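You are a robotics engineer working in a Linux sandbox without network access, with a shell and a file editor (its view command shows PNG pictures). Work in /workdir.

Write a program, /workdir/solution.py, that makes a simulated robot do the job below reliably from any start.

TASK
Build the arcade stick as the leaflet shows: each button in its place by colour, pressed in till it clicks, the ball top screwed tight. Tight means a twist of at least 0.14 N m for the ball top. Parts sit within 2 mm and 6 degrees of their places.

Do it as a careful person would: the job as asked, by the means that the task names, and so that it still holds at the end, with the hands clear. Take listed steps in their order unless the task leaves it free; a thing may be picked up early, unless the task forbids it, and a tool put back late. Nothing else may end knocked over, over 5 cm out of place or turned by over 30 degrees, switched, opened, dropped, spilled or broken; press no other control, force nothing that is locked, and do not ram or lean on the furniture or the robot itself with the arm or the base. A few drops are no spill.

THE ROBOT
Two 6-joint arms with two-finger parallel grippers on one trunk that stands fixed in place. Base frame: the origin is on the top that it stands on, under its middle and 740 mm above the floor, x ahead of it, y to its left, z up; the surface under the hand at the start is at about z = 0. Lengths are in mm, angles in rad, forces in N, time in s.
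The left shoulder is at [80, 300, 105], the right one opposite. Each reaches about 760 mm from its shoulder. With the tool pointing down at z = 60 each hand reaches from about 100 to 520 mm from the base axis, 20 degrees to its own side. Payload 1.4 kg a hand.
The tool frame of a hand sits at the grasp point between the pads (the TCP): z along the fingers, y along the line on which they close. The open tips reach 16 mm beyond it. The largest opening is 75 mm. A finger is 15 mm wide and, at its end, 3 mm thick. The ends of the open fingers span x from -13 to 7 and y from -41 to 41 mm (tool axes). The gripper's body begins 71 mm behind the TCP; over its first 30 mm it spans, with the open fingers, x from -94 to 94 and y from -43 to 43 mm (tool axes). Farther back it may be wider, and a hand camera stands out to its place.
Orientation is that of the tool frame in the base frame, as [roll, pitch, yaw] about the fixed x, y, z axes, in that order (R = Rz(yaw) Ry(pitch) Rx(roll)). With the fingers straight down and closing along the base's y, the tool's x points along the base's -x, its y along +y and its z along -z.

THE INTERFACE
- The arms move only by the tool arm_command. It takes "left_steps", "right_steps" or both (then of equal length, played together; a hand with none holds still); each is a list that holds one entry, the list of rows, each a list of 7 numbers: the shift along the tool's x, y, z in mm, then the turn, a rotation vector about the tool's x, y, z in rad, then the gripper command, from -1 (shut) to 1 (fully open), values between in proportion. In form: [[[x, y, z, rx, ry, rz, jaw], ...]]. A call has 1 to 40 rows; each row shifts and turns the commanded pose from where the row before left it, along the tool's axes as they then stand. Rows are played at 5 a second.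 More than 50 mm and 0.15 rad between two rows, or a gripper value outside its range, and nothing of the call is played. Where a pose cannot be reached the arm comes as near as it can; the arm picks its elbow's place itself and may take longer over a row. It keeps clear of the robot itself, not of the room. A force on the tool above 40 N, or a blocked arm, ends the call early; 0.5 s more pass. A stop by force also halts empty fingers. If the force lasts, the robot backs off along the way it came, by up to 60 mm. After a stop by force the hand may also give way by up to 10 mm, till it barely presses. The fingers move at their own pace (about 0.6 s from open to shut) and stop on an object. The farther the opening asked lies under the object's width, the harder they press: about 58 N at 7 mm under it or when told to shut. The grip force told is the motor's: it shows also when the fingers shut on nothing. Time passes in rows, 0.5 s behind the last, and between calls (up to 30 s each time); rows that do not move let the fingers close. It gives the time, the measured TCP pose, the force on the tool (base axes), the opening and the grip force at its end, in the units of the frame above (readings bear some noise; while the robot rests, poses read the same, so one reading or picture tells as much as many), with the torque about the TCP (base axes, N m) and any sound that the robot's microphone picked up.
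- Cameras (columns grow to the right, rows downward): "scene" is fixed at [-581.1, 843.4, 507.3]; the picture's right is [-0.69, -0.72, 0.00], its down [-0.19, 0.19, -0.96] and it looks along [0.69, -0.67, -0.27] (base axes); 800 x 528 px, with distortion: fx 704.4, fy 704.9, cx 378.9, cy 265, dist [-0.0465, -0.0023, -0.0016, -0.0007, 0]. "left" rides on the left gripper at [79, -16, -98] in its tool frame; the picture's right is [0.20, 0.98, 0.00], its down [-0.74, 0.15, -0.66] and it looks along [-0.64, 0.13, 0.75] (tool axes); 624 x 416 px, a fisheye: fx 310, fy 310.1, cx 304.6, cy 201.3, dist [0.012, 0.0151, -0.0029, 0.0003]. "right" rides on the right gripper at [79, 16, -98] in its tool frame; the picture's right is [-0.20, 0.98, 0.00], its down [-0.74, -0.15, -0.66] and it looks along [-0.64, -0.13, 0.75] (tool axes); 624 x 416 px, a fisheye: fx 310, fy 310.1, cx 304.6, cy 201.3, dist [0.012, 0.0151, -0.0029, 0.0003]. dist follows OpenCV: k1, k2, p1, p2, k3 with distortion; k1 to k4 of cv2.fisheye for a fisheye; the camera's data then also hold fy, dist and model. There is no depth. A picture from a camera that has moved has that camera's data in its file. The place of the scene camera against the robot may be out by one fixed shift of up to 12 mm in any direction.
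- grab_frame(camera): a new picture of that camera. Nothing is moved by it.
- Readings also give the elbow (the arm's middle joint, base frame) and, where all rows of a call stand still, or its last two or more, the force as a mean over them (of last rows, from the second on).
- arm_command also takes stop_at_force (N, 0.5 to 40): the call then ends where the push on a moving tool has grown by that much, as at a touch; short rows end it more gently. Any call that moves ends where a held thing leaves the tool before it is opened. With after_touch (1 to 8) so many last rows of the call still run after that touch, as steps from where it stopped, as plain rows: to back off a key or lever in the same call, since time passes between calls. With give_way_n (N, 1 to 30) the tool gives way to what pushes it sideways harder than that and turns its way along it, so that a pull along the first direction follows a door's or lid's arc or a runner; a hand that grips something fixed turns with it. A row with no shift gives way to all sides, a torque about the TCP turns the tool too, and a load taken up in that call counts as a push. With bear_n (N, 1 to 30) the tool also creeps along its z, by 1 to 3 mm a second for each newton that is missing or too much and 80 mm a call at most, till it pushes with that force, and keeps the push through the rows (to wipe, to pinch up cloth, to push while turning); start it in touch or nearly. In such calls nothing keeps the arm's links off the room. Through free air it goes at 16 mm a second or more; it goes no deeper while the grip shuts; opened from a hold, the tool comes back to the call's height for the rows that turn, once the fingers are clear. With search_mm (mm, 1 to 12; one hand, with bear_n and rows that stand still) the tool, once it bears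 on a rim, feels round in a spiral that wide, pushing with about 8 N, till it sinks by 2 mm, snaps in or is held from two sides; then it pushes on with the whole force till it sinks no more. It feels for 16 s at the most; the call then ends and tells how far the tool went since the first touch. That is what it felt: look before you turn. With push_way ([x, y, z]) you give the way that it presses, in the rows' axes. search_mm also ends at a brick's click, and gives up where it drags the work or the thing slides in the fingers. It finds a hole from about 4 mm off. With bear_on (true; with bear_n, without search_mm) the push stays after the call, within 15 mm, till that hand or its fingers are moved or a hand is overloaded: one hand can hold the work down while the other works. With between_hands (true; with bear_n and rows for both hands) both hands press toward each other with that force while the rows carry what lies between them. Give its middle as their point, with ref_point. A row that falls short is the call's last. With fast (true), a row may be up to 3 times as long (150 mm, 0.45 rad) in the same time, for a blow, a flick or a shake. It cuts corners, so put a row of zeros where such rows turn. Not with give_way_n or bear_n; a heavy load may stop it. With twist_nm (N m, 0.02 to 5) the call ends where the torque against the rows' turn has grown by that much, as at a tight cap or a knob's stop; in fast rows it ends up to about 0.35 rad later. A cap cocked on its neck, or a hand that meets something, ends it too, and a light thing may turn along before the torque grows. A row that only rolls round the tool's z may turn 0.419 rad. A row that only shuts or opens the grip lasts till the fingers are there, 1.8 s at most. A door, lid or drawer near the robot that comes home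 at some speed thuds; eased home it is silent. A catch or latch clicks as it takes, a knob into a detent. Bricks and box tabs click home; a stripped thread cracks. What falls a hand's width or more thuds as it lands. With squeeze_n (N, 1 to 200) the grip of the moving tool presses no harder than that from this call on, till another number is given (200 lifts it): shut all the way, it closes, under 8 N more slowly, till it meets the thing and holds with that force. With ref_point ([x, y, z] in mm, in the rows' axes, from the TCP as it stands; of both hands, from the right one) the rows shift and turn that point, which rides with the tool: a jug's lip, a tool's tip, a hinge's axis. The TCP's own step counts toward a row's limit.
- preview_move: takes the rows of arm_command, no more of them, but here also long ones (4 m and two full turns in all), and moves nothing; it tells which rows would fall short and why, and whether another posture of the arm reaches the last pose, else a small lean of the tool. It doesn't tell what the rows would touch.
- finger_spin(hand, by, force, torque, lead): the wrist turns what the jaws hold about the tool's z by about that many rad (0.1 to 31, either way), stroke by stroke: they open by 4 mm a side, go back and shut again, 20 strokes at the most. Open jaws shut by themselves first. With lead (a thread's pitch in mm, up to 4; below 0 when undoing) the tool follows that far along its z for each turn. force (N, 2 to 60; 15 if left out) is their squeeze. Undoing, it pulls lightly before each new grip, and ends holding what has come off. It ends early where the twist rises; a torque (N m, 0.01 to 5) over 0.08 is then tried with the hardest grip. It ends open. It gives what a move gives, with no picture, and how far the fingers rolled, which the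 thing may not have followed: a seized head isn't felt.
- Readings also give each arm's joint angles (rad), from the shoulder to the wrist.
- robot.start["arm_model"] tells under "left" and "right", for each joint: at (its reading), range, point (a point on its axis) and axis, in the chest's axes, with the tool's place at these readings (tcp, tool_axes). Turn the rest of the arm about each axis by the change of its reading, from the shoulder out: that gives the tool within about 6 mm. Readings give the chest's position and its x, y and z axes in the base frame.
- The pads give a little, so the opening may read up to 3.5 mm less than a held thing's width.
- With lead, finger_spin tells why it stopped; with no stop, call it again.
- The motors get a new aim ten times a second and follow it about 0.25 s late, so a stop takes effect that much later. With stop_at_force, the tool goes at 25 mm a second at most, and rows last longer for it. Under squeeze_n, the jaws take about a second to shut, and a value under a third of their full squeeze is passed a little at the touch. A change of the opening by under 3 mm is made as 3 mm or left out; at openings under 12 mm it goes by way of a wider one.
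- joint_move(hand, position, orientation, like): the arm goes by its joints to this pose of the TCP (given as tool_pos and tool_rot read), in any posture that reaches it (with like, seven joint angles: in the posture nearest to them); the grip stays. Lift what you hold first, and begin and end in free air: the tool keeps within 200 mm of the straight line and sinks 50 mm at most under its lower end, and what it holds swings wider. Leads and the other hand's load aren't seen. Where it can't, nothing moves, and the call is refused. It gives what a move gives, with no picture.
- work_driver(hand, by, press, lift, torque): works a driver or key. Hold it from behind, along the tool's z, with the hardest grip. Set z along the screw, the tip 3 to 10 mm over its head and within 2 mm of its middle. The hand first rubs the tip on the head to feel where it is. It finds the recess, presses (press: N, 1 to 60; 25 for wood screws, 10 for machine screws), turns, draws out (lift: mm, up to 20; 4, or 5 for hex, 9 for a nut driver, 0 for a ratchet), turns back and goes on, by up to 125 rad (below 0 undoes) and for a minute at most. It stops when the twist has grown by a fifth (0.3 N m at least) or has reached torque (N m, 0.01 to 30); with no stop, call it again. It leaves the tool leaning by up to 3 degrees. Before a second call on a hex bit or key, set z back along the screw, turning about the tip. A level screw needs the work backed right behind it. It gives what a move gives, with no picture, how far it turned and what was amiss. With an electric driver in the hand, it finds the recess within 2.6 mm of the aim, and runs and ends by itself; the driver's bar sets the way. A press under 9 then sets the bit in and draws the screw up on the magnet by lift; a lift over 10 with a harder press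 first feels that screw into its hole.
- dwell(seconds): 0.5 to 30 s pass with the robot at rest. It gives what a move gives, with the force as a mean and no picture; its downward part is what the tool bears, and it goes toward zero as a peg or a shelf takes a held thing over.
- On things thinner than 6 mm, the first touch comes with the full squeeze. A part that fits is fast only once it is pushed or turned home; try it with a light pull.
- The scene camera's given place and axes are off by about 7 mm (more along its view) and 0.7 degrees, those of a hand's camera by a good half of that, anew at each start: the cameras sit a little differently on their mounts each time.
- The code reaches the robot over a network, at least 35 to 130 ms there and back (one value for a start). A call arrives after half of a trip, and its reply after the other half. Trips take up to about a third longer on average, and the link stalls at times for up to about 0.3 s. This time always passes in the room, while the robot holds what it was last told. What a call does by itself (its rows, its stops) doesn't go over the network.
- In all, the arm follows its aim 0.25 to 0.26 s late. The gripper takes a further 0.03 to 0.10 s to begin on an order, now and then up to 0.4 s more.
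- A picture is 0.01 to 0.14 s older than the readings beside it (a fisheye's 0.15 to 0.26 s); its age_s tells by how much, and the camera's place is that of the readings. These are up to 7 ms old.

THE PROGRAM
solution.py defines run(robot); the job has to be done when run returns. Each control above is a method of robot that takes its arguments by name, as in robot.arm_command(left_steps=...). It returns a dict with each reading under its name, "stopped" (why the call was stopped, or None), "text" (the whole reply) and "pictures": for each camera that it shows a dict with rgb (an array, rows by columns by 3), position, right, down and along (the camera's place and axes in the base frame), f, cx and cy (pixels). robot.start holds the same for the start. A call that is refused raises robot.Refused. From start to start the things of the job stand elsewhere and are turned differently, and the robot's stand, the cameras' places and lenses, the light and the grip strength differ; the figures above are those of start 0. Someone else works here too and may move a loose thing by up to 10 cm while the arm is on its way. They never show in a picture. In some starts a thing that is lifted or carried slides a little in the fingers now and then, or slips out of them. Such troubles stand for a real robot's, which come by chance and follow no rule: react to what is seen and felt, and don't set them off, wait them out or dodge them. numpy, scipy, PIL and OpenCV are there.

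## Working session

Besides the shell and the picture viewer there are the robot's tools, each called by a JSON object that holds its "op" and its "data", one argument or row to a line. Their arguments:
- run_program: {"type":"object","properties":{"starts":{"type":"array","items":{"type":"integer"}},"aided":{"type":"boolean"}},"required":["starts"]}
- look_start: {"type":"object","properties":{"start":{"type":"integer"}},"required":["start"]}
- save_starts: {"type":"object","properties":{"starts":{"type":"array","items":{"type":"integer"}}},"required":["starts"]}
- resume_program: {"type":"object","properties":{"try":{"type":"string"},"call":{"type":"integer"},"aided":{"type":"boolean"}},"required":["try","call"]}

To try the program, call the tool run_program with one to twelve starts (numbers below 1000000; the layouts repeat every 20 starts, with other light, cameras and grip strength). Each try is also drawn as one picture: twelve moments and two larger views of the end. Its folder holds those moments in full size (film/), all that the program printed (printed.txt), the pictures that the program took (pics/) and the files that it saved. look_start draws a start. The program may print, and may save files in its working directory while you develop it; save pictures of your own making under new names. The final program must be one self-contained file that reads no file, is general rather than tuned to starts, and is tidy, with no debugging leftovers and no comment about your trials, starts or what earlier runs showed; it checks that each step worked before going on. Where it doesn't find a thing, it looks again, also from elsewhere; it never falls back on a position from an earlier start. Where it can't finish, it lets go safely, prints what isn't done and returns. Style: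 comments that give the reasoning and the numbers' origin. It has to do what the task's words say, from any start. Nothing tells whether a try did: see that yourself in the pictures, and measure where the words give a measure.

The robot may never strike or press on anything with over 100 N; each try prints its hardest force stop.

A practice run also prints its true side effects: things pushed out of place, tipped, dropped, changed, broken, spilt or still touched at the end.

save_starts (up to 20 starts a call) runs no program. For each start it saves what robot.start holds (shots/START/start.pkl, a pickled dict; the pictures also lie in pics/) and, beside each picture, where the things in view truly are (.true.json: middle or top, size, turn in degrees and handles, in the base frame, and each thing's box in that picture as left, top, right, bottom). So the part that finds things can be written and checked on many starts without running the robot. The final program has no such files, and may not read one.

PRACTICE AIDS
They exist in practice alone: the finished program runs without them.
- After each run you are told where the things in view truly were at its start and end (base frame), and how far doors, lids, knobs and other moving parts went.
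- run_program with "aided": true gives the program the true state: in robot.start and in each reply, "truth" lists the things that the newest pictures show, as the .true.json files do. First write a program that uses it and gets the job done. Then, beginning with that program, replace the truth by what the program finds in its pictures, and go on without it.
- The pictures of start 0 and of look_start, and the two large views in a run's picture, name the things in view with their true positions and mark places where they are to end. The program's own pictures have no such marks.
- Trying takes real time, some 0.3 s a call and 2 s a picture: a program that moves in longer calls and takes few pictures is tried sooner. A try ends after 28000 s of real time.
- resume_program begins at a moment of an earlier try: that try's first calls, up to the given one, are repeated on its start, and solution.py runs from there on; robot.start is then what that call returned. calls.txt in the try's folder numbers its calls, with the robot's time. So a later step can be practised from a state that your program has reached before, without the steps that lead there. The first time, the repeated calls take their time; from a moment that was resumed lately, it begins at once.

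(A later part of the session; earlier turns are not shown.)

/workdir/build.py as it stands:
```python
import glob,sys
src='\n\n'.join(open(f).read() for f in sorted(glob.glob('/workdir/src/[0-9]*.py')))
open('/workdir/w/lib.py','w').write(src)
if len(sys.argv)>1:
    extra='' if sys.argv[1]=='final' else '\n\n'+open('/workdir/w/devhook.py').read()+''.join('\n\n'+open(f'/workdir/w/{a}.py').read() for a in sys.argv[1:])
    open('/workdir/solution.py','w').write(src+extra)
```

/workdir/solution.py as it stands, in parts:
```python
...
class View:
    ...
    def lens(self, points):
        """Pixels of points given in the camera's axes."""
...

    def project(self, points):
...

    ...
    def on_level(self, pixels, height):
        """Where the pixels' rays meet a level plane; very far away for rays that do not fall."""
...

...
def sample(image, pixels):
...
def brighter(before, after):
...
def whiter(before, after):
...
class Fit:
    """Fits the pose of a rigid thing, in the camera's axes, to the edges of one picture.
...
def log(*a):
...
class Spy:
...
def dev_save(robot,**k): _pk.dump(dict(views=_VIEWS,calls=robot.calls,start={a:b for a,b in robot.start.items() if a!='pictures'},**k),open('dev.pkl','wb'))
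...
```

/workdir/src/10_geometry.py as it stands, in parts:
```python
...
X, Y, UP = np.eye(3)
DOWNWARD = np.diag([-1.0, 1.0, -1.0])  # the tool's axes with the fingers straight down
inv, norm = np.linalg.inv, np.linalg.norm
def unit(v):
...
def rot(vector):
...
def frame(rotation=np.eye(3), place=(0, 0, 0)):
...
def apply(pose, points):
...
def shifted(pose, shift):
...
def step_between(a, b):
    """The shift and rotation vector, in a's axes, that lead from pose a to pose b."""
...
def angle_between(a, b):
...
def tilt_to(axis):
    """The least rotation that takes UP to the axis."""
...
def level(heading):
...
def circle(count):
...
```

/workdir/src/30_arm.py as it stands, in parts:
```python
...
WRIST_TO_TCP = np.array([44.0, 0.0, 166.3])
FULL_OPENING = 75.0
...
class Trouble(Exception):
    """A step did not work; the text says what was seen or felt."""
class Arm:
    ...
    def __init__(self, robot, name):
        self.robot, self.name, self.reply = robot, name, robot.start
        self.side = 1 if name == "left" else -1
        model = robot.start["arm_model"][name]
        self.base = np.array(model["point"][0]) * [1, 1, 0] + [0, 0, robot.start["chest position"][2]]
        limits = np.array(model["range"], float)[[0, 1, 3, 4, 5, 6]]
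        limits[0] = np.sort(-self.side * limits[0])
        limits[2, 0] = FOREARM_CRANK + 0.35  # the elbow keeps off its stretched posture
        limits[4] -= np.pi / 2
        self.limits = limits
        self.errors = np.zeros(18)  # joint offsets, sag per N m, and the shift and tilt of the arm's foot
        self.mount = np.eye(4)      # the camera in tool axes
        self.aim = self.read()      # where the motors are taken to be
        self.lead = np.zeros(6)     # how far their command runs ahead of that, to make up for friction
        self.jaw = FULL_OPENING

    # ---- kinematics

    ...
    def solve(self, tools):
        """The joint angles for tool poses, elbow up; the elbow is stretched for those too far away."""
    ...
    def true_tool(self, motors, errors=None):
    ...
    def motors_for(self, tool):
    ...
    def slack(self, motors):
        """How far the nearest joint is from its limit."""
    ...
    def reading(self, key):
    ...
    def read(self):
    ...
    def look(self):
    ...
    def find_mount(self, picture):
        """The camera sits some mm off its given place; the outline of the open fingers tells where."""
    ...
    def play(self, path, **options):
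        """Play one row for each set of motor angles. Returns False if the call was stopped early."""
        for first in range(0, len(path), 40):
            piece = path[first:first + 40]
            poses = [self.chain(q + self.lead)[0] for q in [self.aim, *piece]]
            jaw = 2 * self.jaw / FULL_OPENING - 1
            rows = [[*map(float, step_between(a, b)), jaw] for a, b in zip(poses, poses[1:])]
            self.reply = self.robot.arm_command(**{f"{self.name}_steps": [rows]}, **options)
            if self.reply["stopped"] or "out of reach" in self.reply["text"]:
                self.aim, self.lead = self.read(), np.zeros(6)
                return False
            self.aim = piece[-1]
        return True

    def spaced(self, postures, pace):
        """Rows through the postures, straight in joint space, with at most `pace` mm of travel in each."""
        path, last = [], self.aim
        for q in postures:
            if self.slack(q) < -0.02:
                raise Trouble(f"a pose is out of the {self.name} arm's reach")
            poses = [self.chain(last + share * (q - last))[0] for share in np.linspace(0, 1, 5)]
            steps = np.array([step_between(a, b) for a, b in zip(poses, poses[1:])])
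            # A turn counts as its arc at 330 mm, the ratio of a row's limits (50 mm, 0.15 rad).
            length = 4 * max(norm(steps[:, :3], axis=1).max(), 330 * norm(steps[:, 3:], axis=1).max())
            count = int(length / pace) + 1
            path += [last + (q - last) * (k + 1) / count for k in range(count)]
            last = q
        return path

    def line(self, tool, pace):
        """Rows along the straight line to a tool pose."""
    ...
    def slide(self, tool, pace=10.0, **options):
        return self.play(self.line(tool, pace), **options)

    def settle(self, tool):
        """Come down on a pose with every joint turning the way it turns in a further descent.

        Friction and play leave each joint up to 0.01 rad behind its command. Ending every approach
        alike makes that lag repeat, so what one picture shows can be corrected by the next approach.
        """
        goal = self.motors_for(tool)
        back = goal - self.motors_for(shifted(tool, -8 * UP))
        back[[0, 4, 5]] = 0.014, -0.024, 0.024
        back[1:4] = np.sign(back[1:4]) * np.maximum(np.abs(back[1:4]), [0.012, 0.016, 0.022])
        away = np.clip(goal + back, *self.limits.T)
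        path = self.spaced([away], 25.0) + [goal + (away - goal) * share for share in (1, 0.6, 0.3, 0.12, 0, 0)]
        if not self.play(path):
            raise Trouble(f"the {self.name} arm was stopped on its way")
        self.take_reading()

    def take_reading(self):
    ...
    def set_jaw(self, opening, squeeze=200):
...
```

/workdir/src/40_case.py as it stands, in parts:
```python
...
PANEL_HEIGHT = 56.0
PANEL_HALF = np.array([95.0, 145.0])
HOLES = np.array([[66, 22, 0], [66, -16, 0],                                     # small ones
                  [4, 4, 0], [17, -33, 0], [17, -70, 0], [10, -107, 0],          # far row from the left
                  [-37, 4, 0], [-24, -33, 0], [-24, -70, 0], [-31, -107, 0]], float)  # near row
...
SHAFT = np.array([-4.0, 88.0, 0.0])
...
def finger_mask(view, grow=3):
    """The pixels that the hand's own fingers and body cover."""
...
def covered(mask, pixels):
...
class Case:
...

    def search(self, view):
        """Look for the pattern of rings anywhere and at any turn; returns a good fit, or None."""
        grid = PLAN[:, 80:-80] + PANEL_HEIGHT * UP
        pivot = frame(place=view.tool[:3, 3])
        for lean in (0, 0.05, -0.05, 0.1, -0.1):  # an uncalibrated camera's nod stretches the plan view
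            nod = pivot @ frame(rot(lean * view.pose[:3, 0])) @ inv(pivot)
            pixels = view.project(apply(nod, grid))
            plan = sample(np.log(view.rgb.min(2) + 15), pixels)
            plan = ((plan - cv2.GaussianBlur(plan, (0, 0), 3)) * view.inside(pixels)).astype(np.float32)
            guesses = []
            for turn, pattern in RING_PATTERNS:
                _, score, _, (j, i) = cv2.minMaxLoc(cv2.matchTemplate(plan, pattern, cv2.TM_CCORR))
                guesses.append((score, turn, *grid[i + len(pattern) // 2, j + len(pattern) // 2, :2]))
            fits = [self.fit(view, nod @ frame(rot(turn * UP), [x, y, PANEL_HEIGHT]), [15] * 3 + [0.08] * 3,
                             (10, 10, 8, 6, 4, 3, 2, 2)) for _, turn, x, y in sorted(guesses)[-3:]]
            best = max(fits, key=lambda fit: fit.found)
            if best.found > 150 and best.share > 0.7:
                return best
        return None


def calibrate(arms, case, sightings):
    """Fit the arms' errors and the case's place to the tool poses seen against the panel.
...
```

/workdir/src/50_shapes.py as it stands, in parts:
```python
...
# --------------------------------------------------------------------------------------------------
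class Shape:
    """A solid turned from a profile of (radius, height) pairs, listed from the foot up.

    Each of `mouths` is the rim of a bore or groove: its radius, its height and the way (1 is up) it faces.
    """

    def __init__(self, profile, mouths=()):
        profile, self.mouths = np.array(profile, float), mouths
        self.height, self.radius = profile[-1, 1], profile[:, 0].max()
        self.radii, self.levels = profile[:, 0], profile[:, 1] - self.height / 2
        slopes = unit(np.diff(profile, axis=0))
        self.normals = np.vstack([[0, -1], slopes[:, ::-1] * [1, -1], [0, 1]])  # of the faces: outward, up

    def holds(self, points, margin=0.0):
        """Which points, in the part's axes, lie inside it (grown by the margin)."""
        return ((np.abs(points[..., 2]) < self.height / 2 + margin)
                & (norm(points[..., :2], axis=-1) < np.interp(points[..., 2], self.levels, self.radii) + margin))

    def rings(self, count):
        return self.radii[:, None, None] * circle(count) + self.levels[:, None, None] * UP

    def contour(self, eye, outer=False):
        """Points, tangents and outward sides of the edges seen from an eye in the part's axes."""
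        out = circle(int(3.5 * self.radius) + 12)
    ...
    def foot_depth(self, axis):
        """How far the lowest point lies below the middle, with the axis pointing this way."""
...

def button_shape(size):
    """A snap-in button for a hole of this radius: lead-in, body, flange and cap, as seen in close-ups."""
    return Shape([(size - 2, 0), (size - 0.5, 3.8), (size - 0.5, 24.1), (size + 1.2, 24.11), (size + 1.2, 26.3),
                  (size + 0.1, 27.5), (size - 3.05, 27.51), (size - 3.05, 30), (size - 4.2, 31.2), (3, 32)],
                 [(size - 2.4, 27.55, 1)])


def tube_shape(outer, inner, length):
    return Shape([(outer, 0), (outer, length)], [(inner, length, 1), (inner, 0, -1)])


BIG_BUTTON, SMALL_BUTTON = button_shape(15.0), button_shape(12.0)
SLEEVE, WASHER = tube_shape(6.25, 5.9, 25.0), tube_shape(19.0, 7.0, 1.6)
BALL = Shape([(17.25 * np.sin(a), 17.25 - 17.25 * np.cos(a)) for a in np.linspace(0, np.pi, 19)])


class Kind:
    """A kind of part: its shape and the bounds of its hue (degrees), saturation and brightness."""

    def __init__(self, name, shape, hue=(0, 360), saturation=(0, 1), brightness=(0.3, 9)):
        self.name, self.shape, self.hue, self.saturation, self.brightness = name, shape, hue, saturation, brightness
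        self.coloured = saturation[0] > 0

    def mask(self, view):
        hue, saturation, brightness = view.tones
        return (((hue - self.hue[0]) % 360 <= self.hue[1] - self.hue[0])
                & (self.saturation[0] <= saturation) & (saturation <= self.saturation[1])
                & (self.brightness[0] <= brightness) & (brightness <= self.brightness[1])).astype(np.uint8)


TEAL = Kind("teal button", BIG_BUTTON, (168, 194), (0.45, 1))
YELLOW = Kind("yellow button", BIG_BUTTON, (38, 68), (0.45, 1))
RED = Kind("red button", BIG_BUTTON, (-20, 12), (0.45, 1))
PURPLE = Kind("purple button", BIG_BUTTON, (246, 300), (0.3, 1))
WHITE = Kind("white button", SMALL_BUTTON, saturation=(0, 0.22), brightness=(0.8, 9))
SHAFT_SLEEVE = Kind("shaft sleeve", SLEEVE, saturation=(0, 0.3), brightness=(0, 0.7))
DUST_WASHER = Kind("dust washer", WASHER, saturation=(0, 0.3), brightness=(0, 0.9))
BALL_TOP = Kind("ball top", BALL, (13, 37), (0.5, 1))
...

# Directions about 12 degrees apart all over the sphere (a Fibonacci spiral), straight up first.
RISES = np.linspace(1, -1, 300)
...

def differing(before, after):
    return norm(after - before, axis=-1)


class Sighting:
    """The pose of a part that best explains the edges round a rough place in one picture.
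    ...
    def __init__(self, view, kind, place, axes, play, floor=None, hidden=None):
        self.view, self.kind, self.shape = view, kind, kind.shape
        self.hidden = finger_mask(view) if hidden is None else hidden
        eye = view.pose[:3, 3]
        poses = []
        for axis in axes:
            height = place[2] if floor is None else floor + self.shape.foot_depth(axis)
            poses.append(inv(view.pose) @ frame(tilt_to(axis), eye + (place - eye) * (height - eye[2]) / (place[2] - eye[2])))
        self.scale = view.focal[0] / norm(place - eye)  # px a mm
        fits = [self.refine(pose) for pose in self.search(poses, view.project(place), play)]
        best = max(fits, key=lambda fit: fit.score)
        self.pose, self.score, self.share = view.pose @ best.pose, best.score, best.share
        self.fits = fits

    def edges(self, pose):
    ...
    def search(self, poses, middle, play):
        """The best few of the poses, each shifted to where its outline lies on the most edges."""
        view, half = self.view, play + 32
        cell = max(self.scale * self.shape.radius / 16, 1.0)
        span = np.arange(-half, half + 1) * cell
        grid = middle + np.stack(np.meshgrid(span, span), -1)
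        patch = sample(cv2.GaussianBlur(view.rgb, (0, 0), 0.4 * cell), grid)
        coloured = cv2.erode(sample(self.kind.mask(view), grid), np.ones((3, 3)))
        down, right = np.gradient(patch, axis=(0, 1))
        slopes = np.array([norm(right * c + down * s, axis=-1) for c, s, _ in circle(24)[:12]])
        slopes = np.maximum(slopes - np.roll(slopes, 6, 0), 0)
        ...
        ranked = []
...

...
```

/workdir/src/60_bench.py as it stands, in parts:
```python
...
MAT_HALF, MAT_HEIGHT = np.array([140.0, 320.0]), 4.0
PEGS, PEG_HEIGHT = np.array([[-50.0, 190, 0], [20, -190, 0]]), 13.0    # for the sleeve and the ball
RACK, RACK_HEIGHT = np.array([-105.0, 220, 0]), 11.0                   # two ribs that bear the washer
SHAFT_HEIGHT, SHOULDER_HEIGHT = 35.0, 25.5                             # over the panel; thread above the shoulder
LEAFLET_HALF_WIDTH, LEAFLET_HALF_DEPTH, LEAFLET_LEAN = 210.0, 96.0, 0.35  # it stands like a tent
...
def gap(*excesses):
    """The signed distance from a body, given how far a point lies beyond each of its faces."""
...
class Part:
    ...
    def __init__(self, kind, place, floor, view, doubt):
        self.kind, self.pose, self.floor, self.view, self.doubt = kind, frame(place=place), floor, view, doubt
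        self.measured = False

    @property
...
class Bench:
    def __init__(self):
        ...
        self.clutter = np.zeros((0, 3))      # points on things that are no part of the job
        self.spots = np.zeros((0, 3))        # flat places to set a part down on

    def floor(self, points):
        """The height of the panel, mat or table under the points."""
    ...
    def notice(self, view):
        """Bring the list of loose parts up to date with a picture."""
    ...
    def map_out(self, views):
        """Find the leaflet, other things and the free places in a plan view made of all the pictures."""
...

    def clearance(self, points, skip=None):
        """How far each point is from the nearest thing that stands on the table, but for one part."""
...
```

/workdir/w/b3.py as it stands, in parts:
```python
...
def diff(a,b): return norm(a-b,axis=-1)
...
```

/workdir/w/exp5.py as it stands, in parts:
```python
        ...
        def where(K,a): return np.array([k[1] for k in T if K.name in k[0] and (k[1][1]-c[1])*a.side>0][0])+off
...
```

View /workdir/w/a.png

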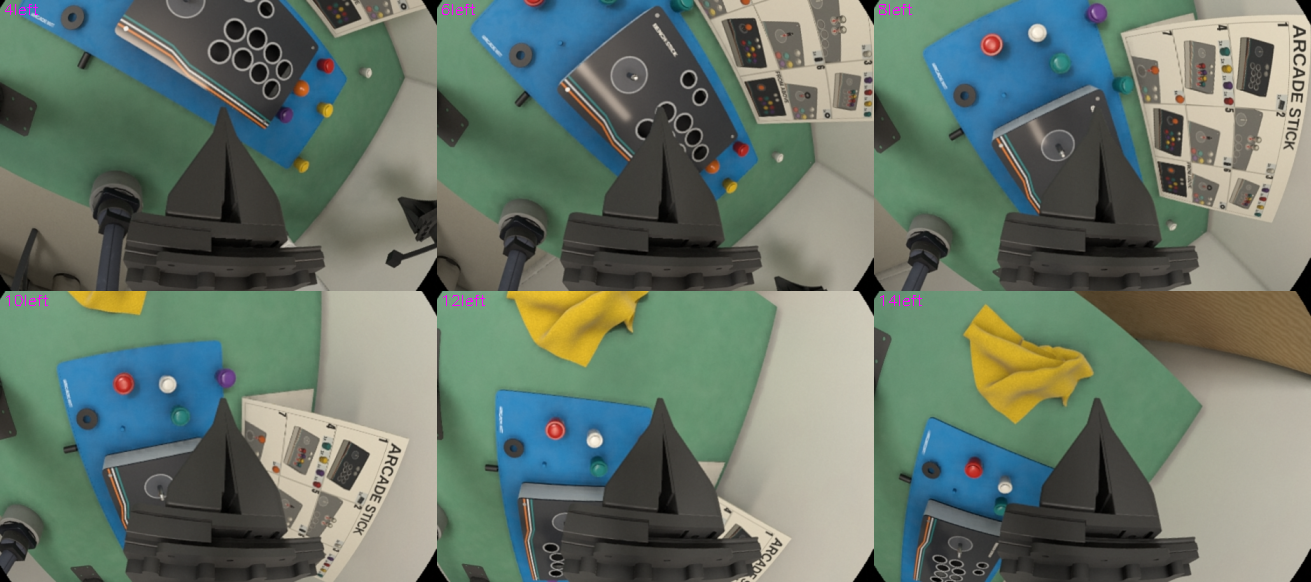

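```bash
cd /workdir && python3 - <<'E'
s=open('src/50_shapes.py').read()
a=s.index('class Shape:'); b=s.index('    def holds')
s=s[:a]+'''class Shape:
    """A solid turned from a profile of (radius, height) pairs, listed from the foot up.

    Each of `mouths` is the rim of a bore or groove: its radius, its height and the way (1 is up) it faces.
    The fingers take it `grip` mm above its middle, and their tips reach `overlap` mm beyond that.
    """

    def __init__(self, profile, mouths, grip, overlap):
        profile, self.mouths, self.grip, self.overlap = np.array(profile, float), mouths, grip, overlap
        self.height, self.radius = profile[-1, 1], profile[:, 0].max()
        self.radii, self.levels = profile[:, 0], profile[:, 1] - self.height / 2
        self.foot = -self.height / 2 * UP
        slopes = unit(np.diff(profile, axis=0))
        self.normals = np.vstack([[0, -1], slopes[:, ::-1] * [1, -1], [0, 1]])  # of the faces: outward, up

'''+s[b:]
a=s.index('def button_shape'); b=s.index('class Kind')
s=s[:a]+'''def button_shape(size):
    """A snap-in button for a hole of this radius: lead-in, body, flange and cap, as seen in close-ups."""
    return Shape([(size - 2, 0), (size - 0.5, 3.8), (size - 0.5, 24.1), (size + 1.2, 24.11), (size + 1.2, 26.3),
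                  (size + 0.1, 27.5), (size - 3.05, 27.51), (size - 3.05, 30), (size - 4.2, 31.2), (3, 32)],
                 [(size - 2.4, 27.55, 1)], grip=9.5, overlap=8)


def tube_shape(outer, inner, length, **hold):
    return Shape([(outer, 0), (outer, length)], [(inner, length, 1), (inner, 0, -1)], **hold)


BIG_BUTTON, SMALL_BUTTON = button_shape(15.0), button_shape(12.0)
SLEEVE = tube_shape(6.1, 5.8, 25.0, grip=5, overlap=8)
WASHER = tube_shape(19.0, 7.0, 1.6, grip=0, overlap=4.5)
BALL = Shape([(17.25 * np.sin(a), 17.25 - 17.25 * np.cos(a)) for a in np.linspace(0, np.pi, 19)], [], grip=0, overlap=13)

# Directions about 12 degrees apart all over the sphere (a Fibonacci spiral), straight up first.
RISES = np.linspace(1, -1, 300)
DIRECTIONS = level(2.39996 * np.arange(300)) * np.sqrt(1 - RISES ** 2)[:, None] + RISES[:, None] * UP
# A part at rest stands, lies or is upside down, give or take a lean on the mat's edge.
STANDING, LYING, UPSIDE_DOWN = RISES > 0.87, np.abs(RISES) < 0.25, RISES < -0.87
RESTS = {BIG_BUTTON: STANDING | LYING | UPSIDE_DOWN, SMALL_BUTTON: STANDING | LYING | UPSIDE_DOWN,
         SLEEVE: STANDING | LYING & (RISES > 0), WASHER: STANDING, BALL: RISES == 1}


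'''+s[b:]
a=s.index('# Directions about 12',s.index('KINDS = ')); b=s.index('def differing')
s=s[:a]+'\n'+s[b:]
s=s.replace('''            poses.append(inv(view.pose) @ frame(tilt_to(axis), eye + (place - eye) * (height - eye[2]) / (place[2] - eye[2])))
''','''            poses.append(inv(view.pose) @ frame(tilt_to(axis), view.on_level(view.project(place), height)))
''').replace("        self.fits = fits\n","").replace("        coloured = cv2.erode(sample(self.kind.mask(view), grid), np.ones((3, 3)))\n","")
open('src/50_shapes.py','w').write(s)

s=open('src/30_arm.py').read()
s=s.replace('''    def settle(self, tool):''','''    def settle(self, tool, route=()):''')
s=s.replace('''        path = self.spaced([away], 25.0) + [goal + (away - goal) * share for share in (1, 0.6, 0.3, 0.12, 0, 0)]
        if not self.play(path):
            raise Trouble(f"the {self.name} arm was stopped on its way")
''','''        self.play(self.spaced([*route, away]) + [goal + (away - goal) * share for share in (1, 0.6, 0.3, 0.12, 0, 0)])
''')
s=s.replace("def spaced(self, postures, pace):","def spaced(self, postures, pace=36.0):")
s=s.replace('''        """Play one row for each set of motor angles. Returns False if the call was stopped early."""''','''        """Play one row for each set of motor angles."""''')
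s=s.replace('''            if self.reply["stopped"] or "out of reach" in self.reply["text"]:
                self.aim, self.lead = self.read(), np.zeros(6)
                return False
            self.aim = piece[-1]
        return True
''','''            self.snaps += "snap" in self.reply["text"] or "click" in self.reply["text"]
            if self.reply["stopped"] or "out of reach" in self.reply["text"]:
                self.aim, self.lead = self.read(), np.zeros(6)
                raise Trouble(f"the {self.name} arm stopped: {self.reply['stopped'] or 'out of reach'}")
            self.aim = piece[-1]
''')
s=s.replace("        return self.play(self.line(tool, pace), **options)","        self.play(self.line(tool, pace), **options)")
s=s.replace("        self.jaw = FULL_OPENING\n","        self.jaw = FULL_OPENING\n        self.snaps = 0              # how many have been heard during this arm's moves\n")
open('src/30_arm.py','w').write(s)

s=open('src/60_bench.py').read()
a=s.index('    def clearance')
s=s[:a]+'''    def measure(self, part, play=24):
        """Find how a part lies from its outline in its view; tells whether the outline was there."""
        sighting = Sighting(part.view, part.kind, part.place, DIRECTIONS[RESTS[part.kind.shape]], play, part.floor)
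        part.measured, part.sure = True, sighting.share > 0.55
        if part.sure:
            axis = self.ball_axis if part.kind is BALL_TOP else sighting.pose[:3, 2]
            # The least true lean, on the mat's edge, is 7 degrees; less than that is the fit's error.
            part.pose = frame(tilt_to(UP if angle_between(axis, UP) < 0.09 else axis), sighting.pose[:3, 3])
        return part.sure

    def clearance(self, points, skip=None):
        """How far each point is from the nearest thing that stands about, but for what is at the place `skip`."""
        kit = self.case.pose
        # Upright cylinders as x, y, radius and top: first the camera pole and the arms' feet.
        posts = [(0, 0, 50, 900), (60, 300, 68, 200), (60, -300, 68, 200),
                 (*apply(kit, RACK)[:2], 16, RACK_HEIGHT), (*apply(kit, SHAFT)[:2], 10, PANEL_HEIGHT + SHAFT_HEIGHT)]
        posts += [(*peg[:2], 4, PEG_HEIGHT) for peg in apply(kit, PEGS)]
        posts += [(*point[:2], 14, 45) for point in self.clutter]
        posts += [(*part.place[:2], max(part.kind.shape.radius, 10) + 2, part.floor + part.kind.shape.height + 2)
                  for part in self.parts]
        posts = np.array([post for post in posts if skip is None or norm(post[:2] - skip[:2]) > 12])
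        apart = norm(points[..., None, :2] - posts[:, :2], axis=-1)
        x, y, z = np.moveaxis(apply(inv(self.leaflet), points), -1, 0)
        face = (np.abs(x - LEAFLET_HALF_DEPTH) - LEAFLET_HALF_DEPTH) * np.cos(LEAFLET_LEAN) + z * np.sin(LEAFLET_LEAN)
        return np.minimum(gap(apart - posts[:, 2], points[..., 2:] - posts[:, 3]).min(-1),
                          gap(face, np.abs(y) - LEAFLET_HALF_WIDTH))

    def headroom(self, points):
        """How far each point is from the table, the mat and the case."""
        x, y, _ = np.moveaxis(np.abs(apply(inv(self.case.pose), points)), -1, 0)
        z = points[..., 2]
        return np.min([z, gap(x - MAT_HALF[0], y - MAT_HALF[1], z - MAT_HEIGHT),
                       gap(x - PANEL_HALF[0], y - PANEL_HALF[1], z - PANEL_HEIGHT)], 0)
'''
s=s.replace("        self.measured = False\n","        self.measured = self.sure = False\n")
s=s.replace("# flat places to set a part down on\n","# flat places to set a part down on\n        self.ball_axis = UP                  # the ball top comes with its bore down\n")
open('src/60_bench.py','w').write(s)
E
cat > src/70_hand.py <<'E'
# --------------------------------------------------------------------------------------------------
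# A hand at the bench: choosing its poses, moving clear of things, and steering what it holds by sight
# --------------------------------------------------------------------------------------------------
HOVER = 32.0           # over a grasp: the fingertips are then well above the tallest part
TRAVEL_HEIGHT = 145.0  # of the TCP: a button hanging 33 mm under it passes over the shaft
SPARE_OPENING = 15.0   # the jaws open this much wider than the part that they are to take
TIP = np.array([-2.5, 0.0, 15.5])  # the middle of the fingertips in tool axes
TIP_CORNERS = np.array([[x, y, 15.5] for x in (-10, 5) for y in (-1, 1)])

TURNS = np.array([frame(rot(heading * UP)) for heading in np.radians(np.arange(0, 360, 15))])
PITCHES = np.array([frame(rot(pitch * Y) @ DOWNWARD) for pitch in np.arange(-3.1, 3.15, 0.1)])
# Every way to hold a turned part, in its axes: the jaws close across its axis, at any turn and pitch.
HOLDS = (TURNS[:, None] @ PITCHES).reshape(-1, 4, 4)

Plan = namedtuple("Plan", "cost hand part tool direct")


def carried(tools, points):
    """Where points given in tool axes are, at each of many tool poses."""
    return points @ np.swapaxes(tools[:, :3, :3], 1, 2) + tools[:, None, :3, 3]


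def above_floor(tools, opening, height):
    """The tool poses, each raised as far as it takes for its fingertips to stay at this height or above."""
    lowest = carried(tools, TIP_CORNERS * [1, opening / 2, 1])[..., 2].min(1)
    tools = tools.copy()
    tools[:, 2, 3] += np.maximum(height - lowest, 0)
    return tools


def withdrawn(tool, length):
    """The pose from which the fingers come down on this one without moving across their pads."""
    return shifted(tool, length * unit(UP - tool[2, 1] * tool[:3, 1]))


def gripped(pose):
    """A part's pose in tool axes once the jaws have centred and squared it; its y is the tool's."""
    axis = unit(pose[:3, 2] * [1, 0, 1])
    return frame(np.c_[np.cross(Y, axis), Y, axis], pose[:3, 3] * [1, 0, 1])


class Hand(Arm):
    def __init__(self, robot, name, bench):
        super().__init__(robot, name)
        self.bench = bench
        self.kind = self.held = None  # the kind of part in the fingers, and its pose in tool axes
        self.case_error = np.eye(4)   # how the case lay off its known pose when this hand last saw it
        self.failed = []              # poses that came to nothing
        self.parked = False

    # ---- choosing poses

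    def clearance(self, tools, opening, skip=None):
        """How near the hand and its load come to anything, at each tool pose."""
        edges = (([6, 3.5, 15.5], [6, 8, -12], 4), ([6, 12, -23], [6, 27, -59], 4),
                 ([-10, 3.5, 15.5], [-67, 6, -53], 8), ([-12, 8, -12], [-30, 18, -56], 4))
        finger = np.vstack([np.linspace(*edge) for edge in edges]) + opening / 2 * Y
        body = np.vstack([50 * circle(16), 25 * circle(8), 55 * circle(8) - 100 * UP]) + [-44, 0, -71]
        camera = self.mount[:3, 3] + 22 * DIRECTIONS[::20]
        load = apply(self.held, self.kind.shape.rings(6)[[0, -1]]) if self.kind else []
        points = np.vstack([finger, finger * [1, -1, 1], body, camera, *load])
        placed = carried(tools, points)
        # The fingertips and the load are meant to come close to what is under them.
        grace = 12.0 * (norm(points[:, [0, 2]] - TIP[[0, 2]], axis=1) < 30)[:, None] * UP
        return np.minimum(self.bench.clearance(placed, skip), self.bench.headroom(placed + grace)).min(1)

    def rate(self, tools, opening, skip, rise):
        """A cost for working at each tool pose and up to `rise` above it; infinite where it cannot be done."""
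        room = np.minimum(self.room(tools), self.room(frame(place=rise * UP) @ tools))
        clear = np.zeros(len(tools))
        if np.any(room > 0.04):
            clear[room > 0.04] = self.clearance(tools[room > 0.04], opening, skip)
        # The wrist is soft: the fingers give way sideways under a push unless they are right below it.
        slant = norm((tools[:, :3, :3] @ unit(WRIST_TO_TCP))[:, :2], axis=1)
        cost = 4 * np.maximum(1 - clear / 12, 0) ** 2 + np.maximum(1 - room / 0.2, 0) ** 2 + 3 * slant ** 2
        cost += 0.1 * self.solve(tools)[:, 5] ** 2
        for pose in self.failed:
            cost += 3 * self.alike(tools, pose, 25, 0.45)
        return np.where(clear > 1, cost, np.inf)

    @staticmethod
    def alike(tools, pose, distance, angle):
        return ((norm(tools[..., :3, 3] - pose[:3, 3], axis=-1) < distance)
                & (np.sum(tools[..., :3, :3] * pose[:3, :3], (-2, -1)) > 1 + 2 * np.cos(angle)))

    def placing(self, kind, held, seat):
        """The cost and the tool pose for offering a part, held so, upright to its seat on the case."""
        foot = apply(self.bench.case.pose @ self.case_error, seat)
        tools = frame(place=foot - kind.shape.foot) @ TURNS @ inv(held)
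        cost = self.rate(tools, 2 * kind.shape.radius + 8, foot, 12)
        if kind is BALL_TOP:  # it has to be turned there, by 30 degrees either way at least
            cost = np.mean([np.roll(cost, k) for k in range(-2, 3)], 0)
        return cost.min(), tools[cost.argmin()]

    def plan(self, part, seat):
        """The best way to take a part: so that it can go straight to its seat, or else just to move it."""
        shape, axis = part.kind.shape, part.pose[:3, 2]
        opening, lying = 2 * shape.radius + SPARE_OPENING, abs(axis[2]) < 0.7
        best, placings = Plan(np.inf, self, part, None, False), {}
        for axis in (axis, -axis) if shape is SLEEVE and lying else (axis,):  # the sleeve's ends are alike
            pose = frame(tilt_to(axis) @ rot(lying * np.arctan2(axis[1], axis[0]) * UP), part.place)
            grip = pose @ frame(place=shape.grip * UP)
            tools = grip @ HOLDS @ frame(place=shape.overlap * UP - TIP)
            tools = tools[(tools[:, 2, 2] < -0.55) & (np.abs(tools[:, 2, 1]) < (0.1 if lying else 0.4))]
            tools = above_floor(tools, opening, part.floor + min(2.5, shape.foot_depth(axis) - 4.5))
            costs = self.rate(tools, opening, part.place, HOVER) + 5 * tools[:, 2, 1] ** 2
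            costs += 0.6 * ~self.alike(tools, self.tool, 60, 0.09)  # no change of mind for a small gain
            for k in np.argsort(costs):
                if costs[k] >= best.cost:
                    break
                held = gripped(inv(tools[k]) @ pose)
                pitch = round(np.arctan2(held[0, 2], held[2, 2]), 2)
                if pitch not in placings:
                    placings[pitch] = 1.5 * self.placing(part.kind, held, seat)[0]
                # Setting it down to take it anew is a detour, the longer the less upright it gets on the way.
                detour = 7 + 2 * held[2, 2] + (not lying) * 3
                cost = costs[k] + min(placings[pitch], detour)
                if cost < best.cost:
                    best = Plan(cost, self, part, tools[k], placings[pitch] < detour)
        return best

    # ---- moving

    def lifted(self, tool):
        """The posture over a pose at travelling height, leaning outward as far as the wrist's range demands."""
        across, place = level(self.solve(tool)[0] + np.pi / 2), np.r_[tool[:2, 3], max(tool[2, 3], TRAVEL_HEIGHT)]
        leaning = [frame(rot(-lean * across) @ tool[:3, :3], place) for lean in np.arange(0, 1.2, 0.05)]
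        return max(map(self.motors_for, leaning), key=lambda motors: min(self.slack(motors), 0.08))

    @staticmethod
    def folded(turn):
        """A posture with the hand drawn in and 250 mm up, above everything but the leaflet."""
        return np.array([turn, 0.0, 1.3, 1.45, 0.0, 0.0])

    def travel(self, tool):
        """Go to a pose: at once if it is near, else up and over, and drawn in if something is in the way."""
        route = []
        if not self.alike(frame(tool[:3, :3], np.r_[tool[:2, 3], self.tool[2, 3]]), self.tool, 12, 0.25):
            start, end = route = self.lifted(self.tool), self.lifted(tool)
            passed = np.array([self.true_tool(motors) for motors in np.linspace(start, end, 25)])
            clear = self.clearance(passed, max(self.jaw, self.opening))
            if clear.min() < min(14, clear[0] - 2, clear[-1] - 2):
                route = start, self.folded(start[0]), self.folded(end[0]), end
        self.parked = False
        self.settle(tool, route)

    def fold(self):
        start = self.lifted(self.tool)
        return [start, self.folded(start[0])] if self.tool[2, 3] < 180 else []

    def park(self):
        """Wait to the side, out of the other arm's way."""
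        if not self.parked:
            self.play(self.spaced([*self.fold(), self.folded(0.5 * self.side)]))
            self.parked = True

    def survey(self, turns):
        """Views straight down from 300 mm, as the arm swings from the middle of the table to its own side."""
        for turn in turns:
            posture = np.array([self.side * turn, 0.08, 1.35, 1.48, 0.35 * self.side, -1.4 * self.side])
            if self.fold():
                self.play(self.spaced(self.fold()))
            self.jaw, self.parked = 0, False  # shut fingers hide less
            self.play(self.spaced([posture] * 3))
            self.take_reading()
            yield self.look()

    # ---- holding and steering

    def grip(self, kind, pose):
        """Shut the jaws on a part that lies at this pose in tool axes."""
        self.set_jaw(0, kind.squeeze)
        self.kind, self.held = kind, gripped(pose)
        self.check_grip()

    def check_grip(self):
        # The pads give by up to 3.5 mm, and a button held by its body is 3 mm thinner than its flange.
        if not -5 < self.opening - 2 * self.kind.shape.radius < 2:
            raise Trouble(f"the jaws stand at {self.opening:.0f} mm")

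    def release(self, spare):
        self.set_jaw(self.opening + spare)
        self.kind = self.held = None

    def find_case(self, view):
        """The case's pose as it appears to this hand here, the arm's errors included."""
        case, hidden = self.bench.case, finger_mask(view)
        if self.kind:
            outline = view.project(apply(view.tool @ self.held, 1.15 * self.kind.shape.rings(16).reshape(-1, 3)))
            cv2.fillConvexPoly(hidden, cv2.convexHull(outline.astype(np.int32)), 1)
        fit = case.follow(view, case.pose @ self.case_error, hidden) or case.search(view)
        if not fit:
            raise Trouble("the panel is not to be seen")
        self.case_error = inv(case.pose) @ fit.case
        return fit.case

    def locate(self):
        """From a new picture: the case's pose, and the held part's pose in case axes."""
        self.check_grip()
        view = self.look()
        self.held = refit(view, self.kind, self.held)
        case = self.find_case(view)
        return case, inv(case) @ view.tool @ self.held

    def steer(self, spot, tolerance):
        """Bring the held part upright, its foot to a spot in case axes; returns where the foot is."""
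        for attempt in range(7):
            case, part = self.locate()
            foot = apply(part, self.kind.shape.foot)
            if attempt and norm((foot - spot) * [1, 1, 0.3]) < tolerance * (1 + 0.15 * attempt):
                break
            move = frame(tilt_to(part[:3, 2]).T, spot) @ frame(place=-foot)
            self.settle(case @ move @ inv(case) @ self.tool)
        else:
            foot = spot
        return foot

    def offer(self, seat, depth, needed, spacing):
        """Lower the held part onto its seat till its foot is seen to have gone `needed` mm in.

        The picture tells least along the camera's line of sight, so a part that meets the rim is lifted
        and tried farther along that line first. Pushing no deeper than `depth` keeps such a touch light.
        """
        along = unit((inv(self.bench.case.pose) @ self.tool)[:3, 0] * [1, 1, 0])
        for ahead, aside in ((0, 0), (1, 0), (-1, 0), (2, 0), (-2, 0), (0, 1), (0, -1), (3, 0), (-3, 0)):
            foot = self.steer(seat + 5 * UP + spacing * (ahead * along + aside * np.cross(UP, along)), spacing / 3)
            top = self.tool
            self.slide(shifted(top, (seat[2] - depth - foot[2]) * UP), 2.5)
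            foot = apply(self.locate()[1], self.kind.shape.foot) - seat
            if foot[2] < -needed and norm(foot[:2]) < 4 * spacing:
                return
            self.slide(top)
        raise Trouble("it does not go into its place")
E
python3 - <<'E'
s=open('/workdir/src/10_geometry.py').read()
open('/workdir/src/10_geometry.py','w').write('from collections import namedtuple\n\n'+s)
s=open('/workdir/src/40_case.py').read()
s=s.replace('''    def search(self, view):''','''    def follow(self, view, pose, hidden=None):
        """Fit the panel where it is expected, give or take some mm; returns a good fit, or None."""
        fit = self.fit(view, pose, [6] * 3 + [0.03] * 3, (12, 10, 8, 6, 4, 3, 2, 2), hidden)
        return fit if fit.found > 100 and fit.share > 0.65 else None

    def search(self, view):''')
open('/workdir/src/40_case.py','w').write(s)
s=open('/workdir/src/50_shapes.py').read()
s=s.replace('''        self.coloured = saturation[0] > 0
''','''        self.coloured = saturation[0] > 0
        self.squeeze = 20 if shape in (SLEEVE, WASHER) else 200  # N: these two are thin
''').replace('''    def mask(self, view):''','''    def contrast(self, inside, outside):
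        """High across an edge that has this kind's colour inside and the grey panel or its print outside."""
        if self.coloured:
            return (inside - outside) @ np.cos(np.radians(np.mean(self.hue) - np.array([0, 120, 240])))
        return whiter(outside, inside) if self.brightness[0] > 0 else brighter(inside, outside)

    def mask(self, view):''')
s+='''

def refit(view, kind, held):
    """A held part's pose in tool axes, corrected by its outline: it may have slid or pivoted in the fingers."""
    hidden = finger_mask(view, 2)

    def edges(pose):
        points, tangents, facing = kind.shape.contour(inv(pose)[:3, 3], outer=True)
        use = ~covered(hidden, view.lens(apply(pose, points)))
        return points[use], tangents[use], facing[use], kind.contrast

    camera = inv(view.pose) @ view.tool
    fit = Fit(view, edges, camera @ held, [0.15, 1, 3, 0.01, 0.01, 0.01], (4, 3, 2, 2))
    return inv(camera) @ fit.pose
'''
open('/workdir/src/50_shapes.py','w').write(s)
E
cat > src/80_job.py <<'E'
# --------------------------------------------------------------------------------------------------
# The job
# --------------------------------------------------------------------------------------------------
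# A step's seat is where the part's foot first meets the case, in case axes.
Step = namedtuple("Step", "kind seat hole")
# As the leaflet lists them: the small buttons, the far row and the near row from the left, then the stick.
COLOURS = [WHITE, WHITE, TEAL, YELLOW, RED, PURPLE, RED, PURPLE, YELLOW, TEAL]
STEPS = ([Step(kind, HOLES[hole], hole) for hole, kind in enumerate(COLOURS)]
         + [Step(kind, SHAFT + SHAFT_HEIGHT * UP, None) for kind in (SHAFT_SLEEVE, DUST_WASHER, BALL_TOP)])

SURVEY = np.array([-1.3, -1.0, -0.7, -0.4, -0.1, 0.25])  # turns of the arm; each view overlaps the next by half
# Looks at the panel that vary every joint: x and y (to the arm's own side) in case axes, turn and pitch.
CALIBRATION = ((30, 190, -1.3, 0.4), (-60, 60, -1.5, 0.3), (-20, 60, -0.6, 0.2), (-90, 170, -0.3, 0.3),
               (-60, 0, 0, 0.3), (-20, -60, 0.6, 0.45), (-150, 40, 1.0, 0.4), (-60, 60, 1.5, -0.1))
CAP_HEIGHT = 9.0                    # over the panel, of a button that has dropped into its hole
BALL_LOOSE, BALL_HOME = 49.0, 43.0  # height of the ball's middle over the panel at the thread's two ends
TRIES = 9                           # for a step; turning an upside-down button over takes three


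class Job:
    def __init__(self, robot):
        self.robot, self.bench = robot, Bench()
        self.case = self.bench.case
        self.hands = [Hand(robot, name, self.bench) for name in ("left", "right")]
        self.hand = self.hands[0]  # the one at work

    def use(self, hand):
        if hand is not self.hand:
            self.hand.park()
        self.hand = hand
        return hand

    # ---- getting to know the arms and the bench

    def prepare(self):
        views, sightings = [], []

        def learn(hand, view):
            known = sum(sighting[0] is hand for sighting in sightings)
            fit = known and self.case.follow(view, self.case.pose) or known < 4 and self.case.search(view)
            if fit:
                seen = inv(fit.case) @ view.tool
                axes = np.kron(np.eye(2), seen[:3, :3])
                sightings.append((hand, hand.aim, seen, axes.T @ inv(fit.knowledge + 1e-4 * np.eye(6)) @ axes))
                self.case.pose = fit.case if self.case.pose is None else self.case.pose
                calibrate(self.hands, self.case, sightings)

        for hand in self.hands:
            hand.find_mount(self.robot.start["pictures"][hand.name])
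            hand.park()
        for hand in self.hands:
            for view in self.use(hand).survey(SURVEY):
                views.append((hand, hand.aim, view))
                learn(hand, view)
            if self.case.pose is None:
                raise Trouble("the case is not to be seen")
            for x, y, turn, pitch in CALIBRATION:
                place = self.case.pose[:3, 3] + [x, y * hand.side, 0]
                heading = np.arctan2(*(place - hand.base)[1::-1]) + turn * hand.side
                hand.settle(hand.true_tool(hand.lifted(frame(rot(heading * UP) @ rot(-pitch * Y) @ DOWNWARD, place))))
                learn(hand, hand.look())
        views = [view.place(hand.true_tool(motors), hand.mount) for hand, motors, view in views]
        self.bench.map_out(views)
        for view in views:
            self.bench.notice(view)

    def candidates(self, kind):
        """The loose parts of a kind, each measured; those that a close look does not bear out are dropped."""
        for part in [part for part in self.bench.parts if part.kind is kind and not part.measured]:
            if not self.bench.measure(part) and norm(part.place - part.view.pose[:3, 3]) < 220:
                self.bench.parts.remove(part)
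        return [part for part in self.bench.parts if part.kind is kind]

    def search(self, kind):
        """Look over the table for a part: with each arm, and again from between the first places."""
        for turns in (SURVEY, SURVEY - 0.15):
            for hand in sorted(self.hands, key=lambda hand: hand is not self.hand):
                for view in self.use(hand).survey(turns):
                    self.bench.notice(view)
                if any(part.sure for part in self.candidates(kind)):
                    return

    # ---- fetching

    def fetch(self, step):
        """Take up a part for the step. Returns whether it is held so that it can go straight to its seat."""
        kind, view = step.kind, None
        for attempt in range(10):
            if not self.candidates(kind):
                self.search(kind)
            plans = [hand.plan(part, step.seat) for part in self.candidates(kind) for hand in self.hands]
            plan = min(plans, key=lambda plan: plan.cost + 20 * (not plan.part.sure), default=None)
            if plan is None or plan.tool is None:
                raise Trouble("none is to be seen where a hand can take it")
            hand, part, hover = self.use(plan.hand), plan.part, withdrawn(plan.tool, HOVER)
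            hand.failed.append(plan.tool)
            if part.view is view and hand.alike(hover, hand.tool, 2.5 + attempt / 3, 0.15):
                break
            hand.jaw = 2 * kind.shape.radius + SPARE_OPENING
            hand.travel(hover)
            hand.failed.pop()
            view = hand.look()
            part.view, part.doubt, part.measured = view, np.inf, False
            self.bench.notice(view)
        else:
            raise Trouble("it is never where it was last seen")
        hand.slide(plan.tool, 8)
        part.view = hand.look()
        self.bench.measure(part, 8)
        self.bench.parts.remove(part)
        hand.grip(kind, inv(plan.tool) @ part.pose)
        hand.slide(shifted(plan.tool, HOVER * UP))
        hand.check_grip()
        hand.failed.pop()
        return plan.direct

    def set_down(self, step):
        """Put the held part on a free place, as upright as can be and handy for the arm nearest its seat."""
        hand, shape = self.hand, self.hand.kind.shape
        nearest = min(self.hands, key=lambda other: norm(other.base - apply(self.case.pose, step.seat)))
        spots = self.bench.spots
        space = np.minimum(self.bench.clearance(spots), self.bench.headroom(spots + 55 * UP))
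        awkward = sum(weight * ((norm((spots - other.base)[:, :2], axis=1) - 310) / 100) ** 2
                      for weight, other in ((1, nearest), (0.3, hand))) + np.maximum(50 - space, 0) / 3
        options = []
        for k in np.argsort(awkward)[:30]:
            for tilt in (0, 0.2, -0.2, 1.4, -1.4, 1.8, -1.8):  # from these it settles standing or lying
                lean = frame(rot(tilt * Y))
                middle = frame(place=spots[k] + shape.foot_depth(lean[:3, 2]) * UP)
                tools = above_floor(middle @ TURNS @ lean @ inv(hand.held), hand.opening, spots[k, 2] + 1)
                cost = hand.rate(tools, hand.opening + SPARE_OPENING, None, HOVER) + awkward[k] + 6 * abs(tilt)
                options.append((cost.min(), tools[cost.argmin()]))
        cost, tool = min(options, key=lambda option: option[0])
        if cost == np.inf:
            raise Trouble("there is no place to set it down")
        hand.travel(withdrawn(tool, HOVER))
        hand.slide(tool, 6)
        hand.release(SPARE_OPENING)
        hand.slide(withdrawn(tool, HOVER))
        self.bench.notice(hand.look())

    # ---- fitting

    def insert(self, step):
        """Put the held part into its hole or onto the shaft, and let go of it there."""
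        hand, kind = self.hand, step.kind
        hand.travel(shifted(hand.placing(kind, hand.held, step.seat)[1], 11 * UP))
        if kind is BALL_TOP:
            hand.offer(step.seat, 4.5, 1.2, 1.5)
            hand.release(12)
            return
        hand.offer(step.seat, 6, 3.5, 2.2)
        hand.slide(shifted(hand.tool, (-5 if step.hole is not None else -3) * UP), 2.5)
        hand.release(7)
        hand.slide(shifted(hand.tool, 18 * UP))

    def in_place(self, step):
        """Whether the step's part is seen in its hole or down on the shaft."""
        hand = self.over(step.seat + 25 * UP, 50)
        view = hand.look()
        case = hand.find_case(view)
        if step.kind is BALL_TOP:
            return self.ball_height(view, case) is not None
        if step.hole is not None:
            cap = view.project(apply(case, step.seat + (CAP_HEIGHT - 2) * UP + 7 * circle(24)))
            return np.mean(covered(step.kind.mask(view), cap)) > 0.5
        pose = inv(view.tool) @ case @ frame(place=SHAFT + 0.4 * UP - step.kind.shape.foot)
        return outline_fit(view, step.kind, pose, [0.5] * 3 + [0.01] * 3, (3, 2, 2)).share > 0.6

    def over(self, spot, opening):
        """Bring the fingertips of the hand that is best placed for it to a spot in case axes."""
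        options = []
        for hand in self.hands:
            place = apply(self.case.pose @ hand.case_error, spot)
            tools = frame(place=place) @ HOLDS[HOLDS[:, 2, 2] < -0.7] @ frame(place=-TIP)
            cost = hand.rate(tools, opening, place, 8) + 0.1 * ~hand.alike(tools, hand.tool, 60, 0.15)
            options.append((cost.min() + 0.3 * (hand is not self.hand), hand, tools[cost.argmin()]))
        _, hand, tool = min(options, key=lambda option: option[0])
        self.use(hand).jaw = opening
        hand.travel(tool)
        return hand

    def press(self, step):
        """Press a button home with the shut fingertips, a little farther at a time, till it is heard to snap."""
        spot = step.seat + (CAP_HEIGHT + 8) * UP
        hand = self.over(spot, 0)
        miss = apply(hand.find_case(hand.look()), spot) - apply(hand.tool, TIP)
        if norm(miss[:2]) > 2:
            hand.settle(shifted(hand.tool, miss))
            miss = np.zeros(3)
        top, snaps, idle = shifted(hand.tool, miss), hand.snaps, hand.reading("wrist_force")[2]
        for depth in range(16, 44, 4):  # the arm is a spring of 1 to 2.5 N a mm; a button takes 6 to 24 N
            hand.slide(shifted(top, -depth * UP), 4)
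            if hand.snaps > snaps or hand.reading("wrist_force")[2] - idle > 28:
                break
        hand.slide(top)
        if hand.snaps == snaps:
            raise Trouble("no click was heard")

    def ball_height(self, view, case):
        """The height over the panel at which the ball's middle is seen on the shaft, or None."""
        pose = inv(view.tool) @ case @ frame(place=SHAFT + (BALL_LOOSE + BALL_HOME) / 2 * UP)
        fit = outline_fit(view, BALL_TOP, pose, [0.1, 0.1, 5, 0.01, 0.01, 0.01], (14, 10, 6, 4, 3, 2, 2))
        return (inv(case) @ view.pose @ fit.pose)[2, 3] if fit.share > 0.4 else None

    def screw(self, step):
        """Screw the ball down, stroke by stroke, with a grip so light that it slips before the thread strips."""
        options = [(*hand.placing(BALL_TOP, inv(PITCHES[k] @ frame(place=BALL.overlap * UP - TIP)), step.seat), hand)
                   for hand in self.hands for k in range(25, 31)]
        _, tool, hand = min(options, key=lambda option: option[0])
        self.use(hand).jaw = 2 * BALL.radius + SPARE_OPENING
        hand.travel(shifted(tool, 10 * UP))
        grasp = frame(tool[:3, :3]) @ frame(place=BALL.overlap * UP - TIP)
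        twists, squeeze = [], 12
        for stroke in range(70):
            if stroke % 6 == 0:
                view = hand.look()
                case = hand.find_case(view)
                height = self.ball_height(view, case)
                if height is None:
                    raise Trouble("the ball has left the shaft")
                middle = frame(place=apply(case, SHAFT + (height - 2) * UP))
                arc = [middle @ frame(rot(turn * UP)) @ grasp for turn in np.linspace(0.9, -0.9, 16)]
                arc = [tool for tool in arc if hand.room(shifted(tool, 3 * UP)) > 0.02]
                if not stroke:
                    hand.settle(middle @ grasp)
            back = [hand.motors_for(tool) for tool in arc[len(arc) // (1 if stroke else 2) - 1::-1]]
            hand.play(hand.spaced(back, 45))
            hand.set_jaw(0, squeeze)
            hand.play([hand.motors_for(tool) for tool in arc])
            twists.append(hand.reading("moment")[2])
            hand.set_jaw(2 * BALL.radius + 12)
            rise = twists[-1] - np.median(twists)
            if squeeze > 12 and rise > 0.2:
                return
            squeeze = 22 if rise > 0.09 else 12
        raise Trouble("the ball does not get tight")

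    def recover(self, step):
        """After a trouble: put down what is still held, and look over the table again."""
        hand = self.hand
        if hand.kind and hand.opening > 3:
            self.set_down(step)
        else:
            hand.kind = hand.held = None
            for view in hand.survey(SURVEY):
                self.bench.notice(view)

    def do(self, step):
        doubtful = False
        for _ in range(TRIES):
            try:
                if not (doubtful and self.in_place(step)):
                    doubtful = False
                    if not self.fetch(step):
                        self.set_down(step)
                        continue
                    doubtful = True
                    self.insert(step)
                    if step.kind is not BALL_TOP and not self.in_place(step):
                        raise Trouble("it is not seen in its place")
                if step.hole is not None:
                    self.case.filled.add(step.hole)
                    self.press(step)
                elif step.kind is BALL_TOP:
                    self.screw(step)
                return
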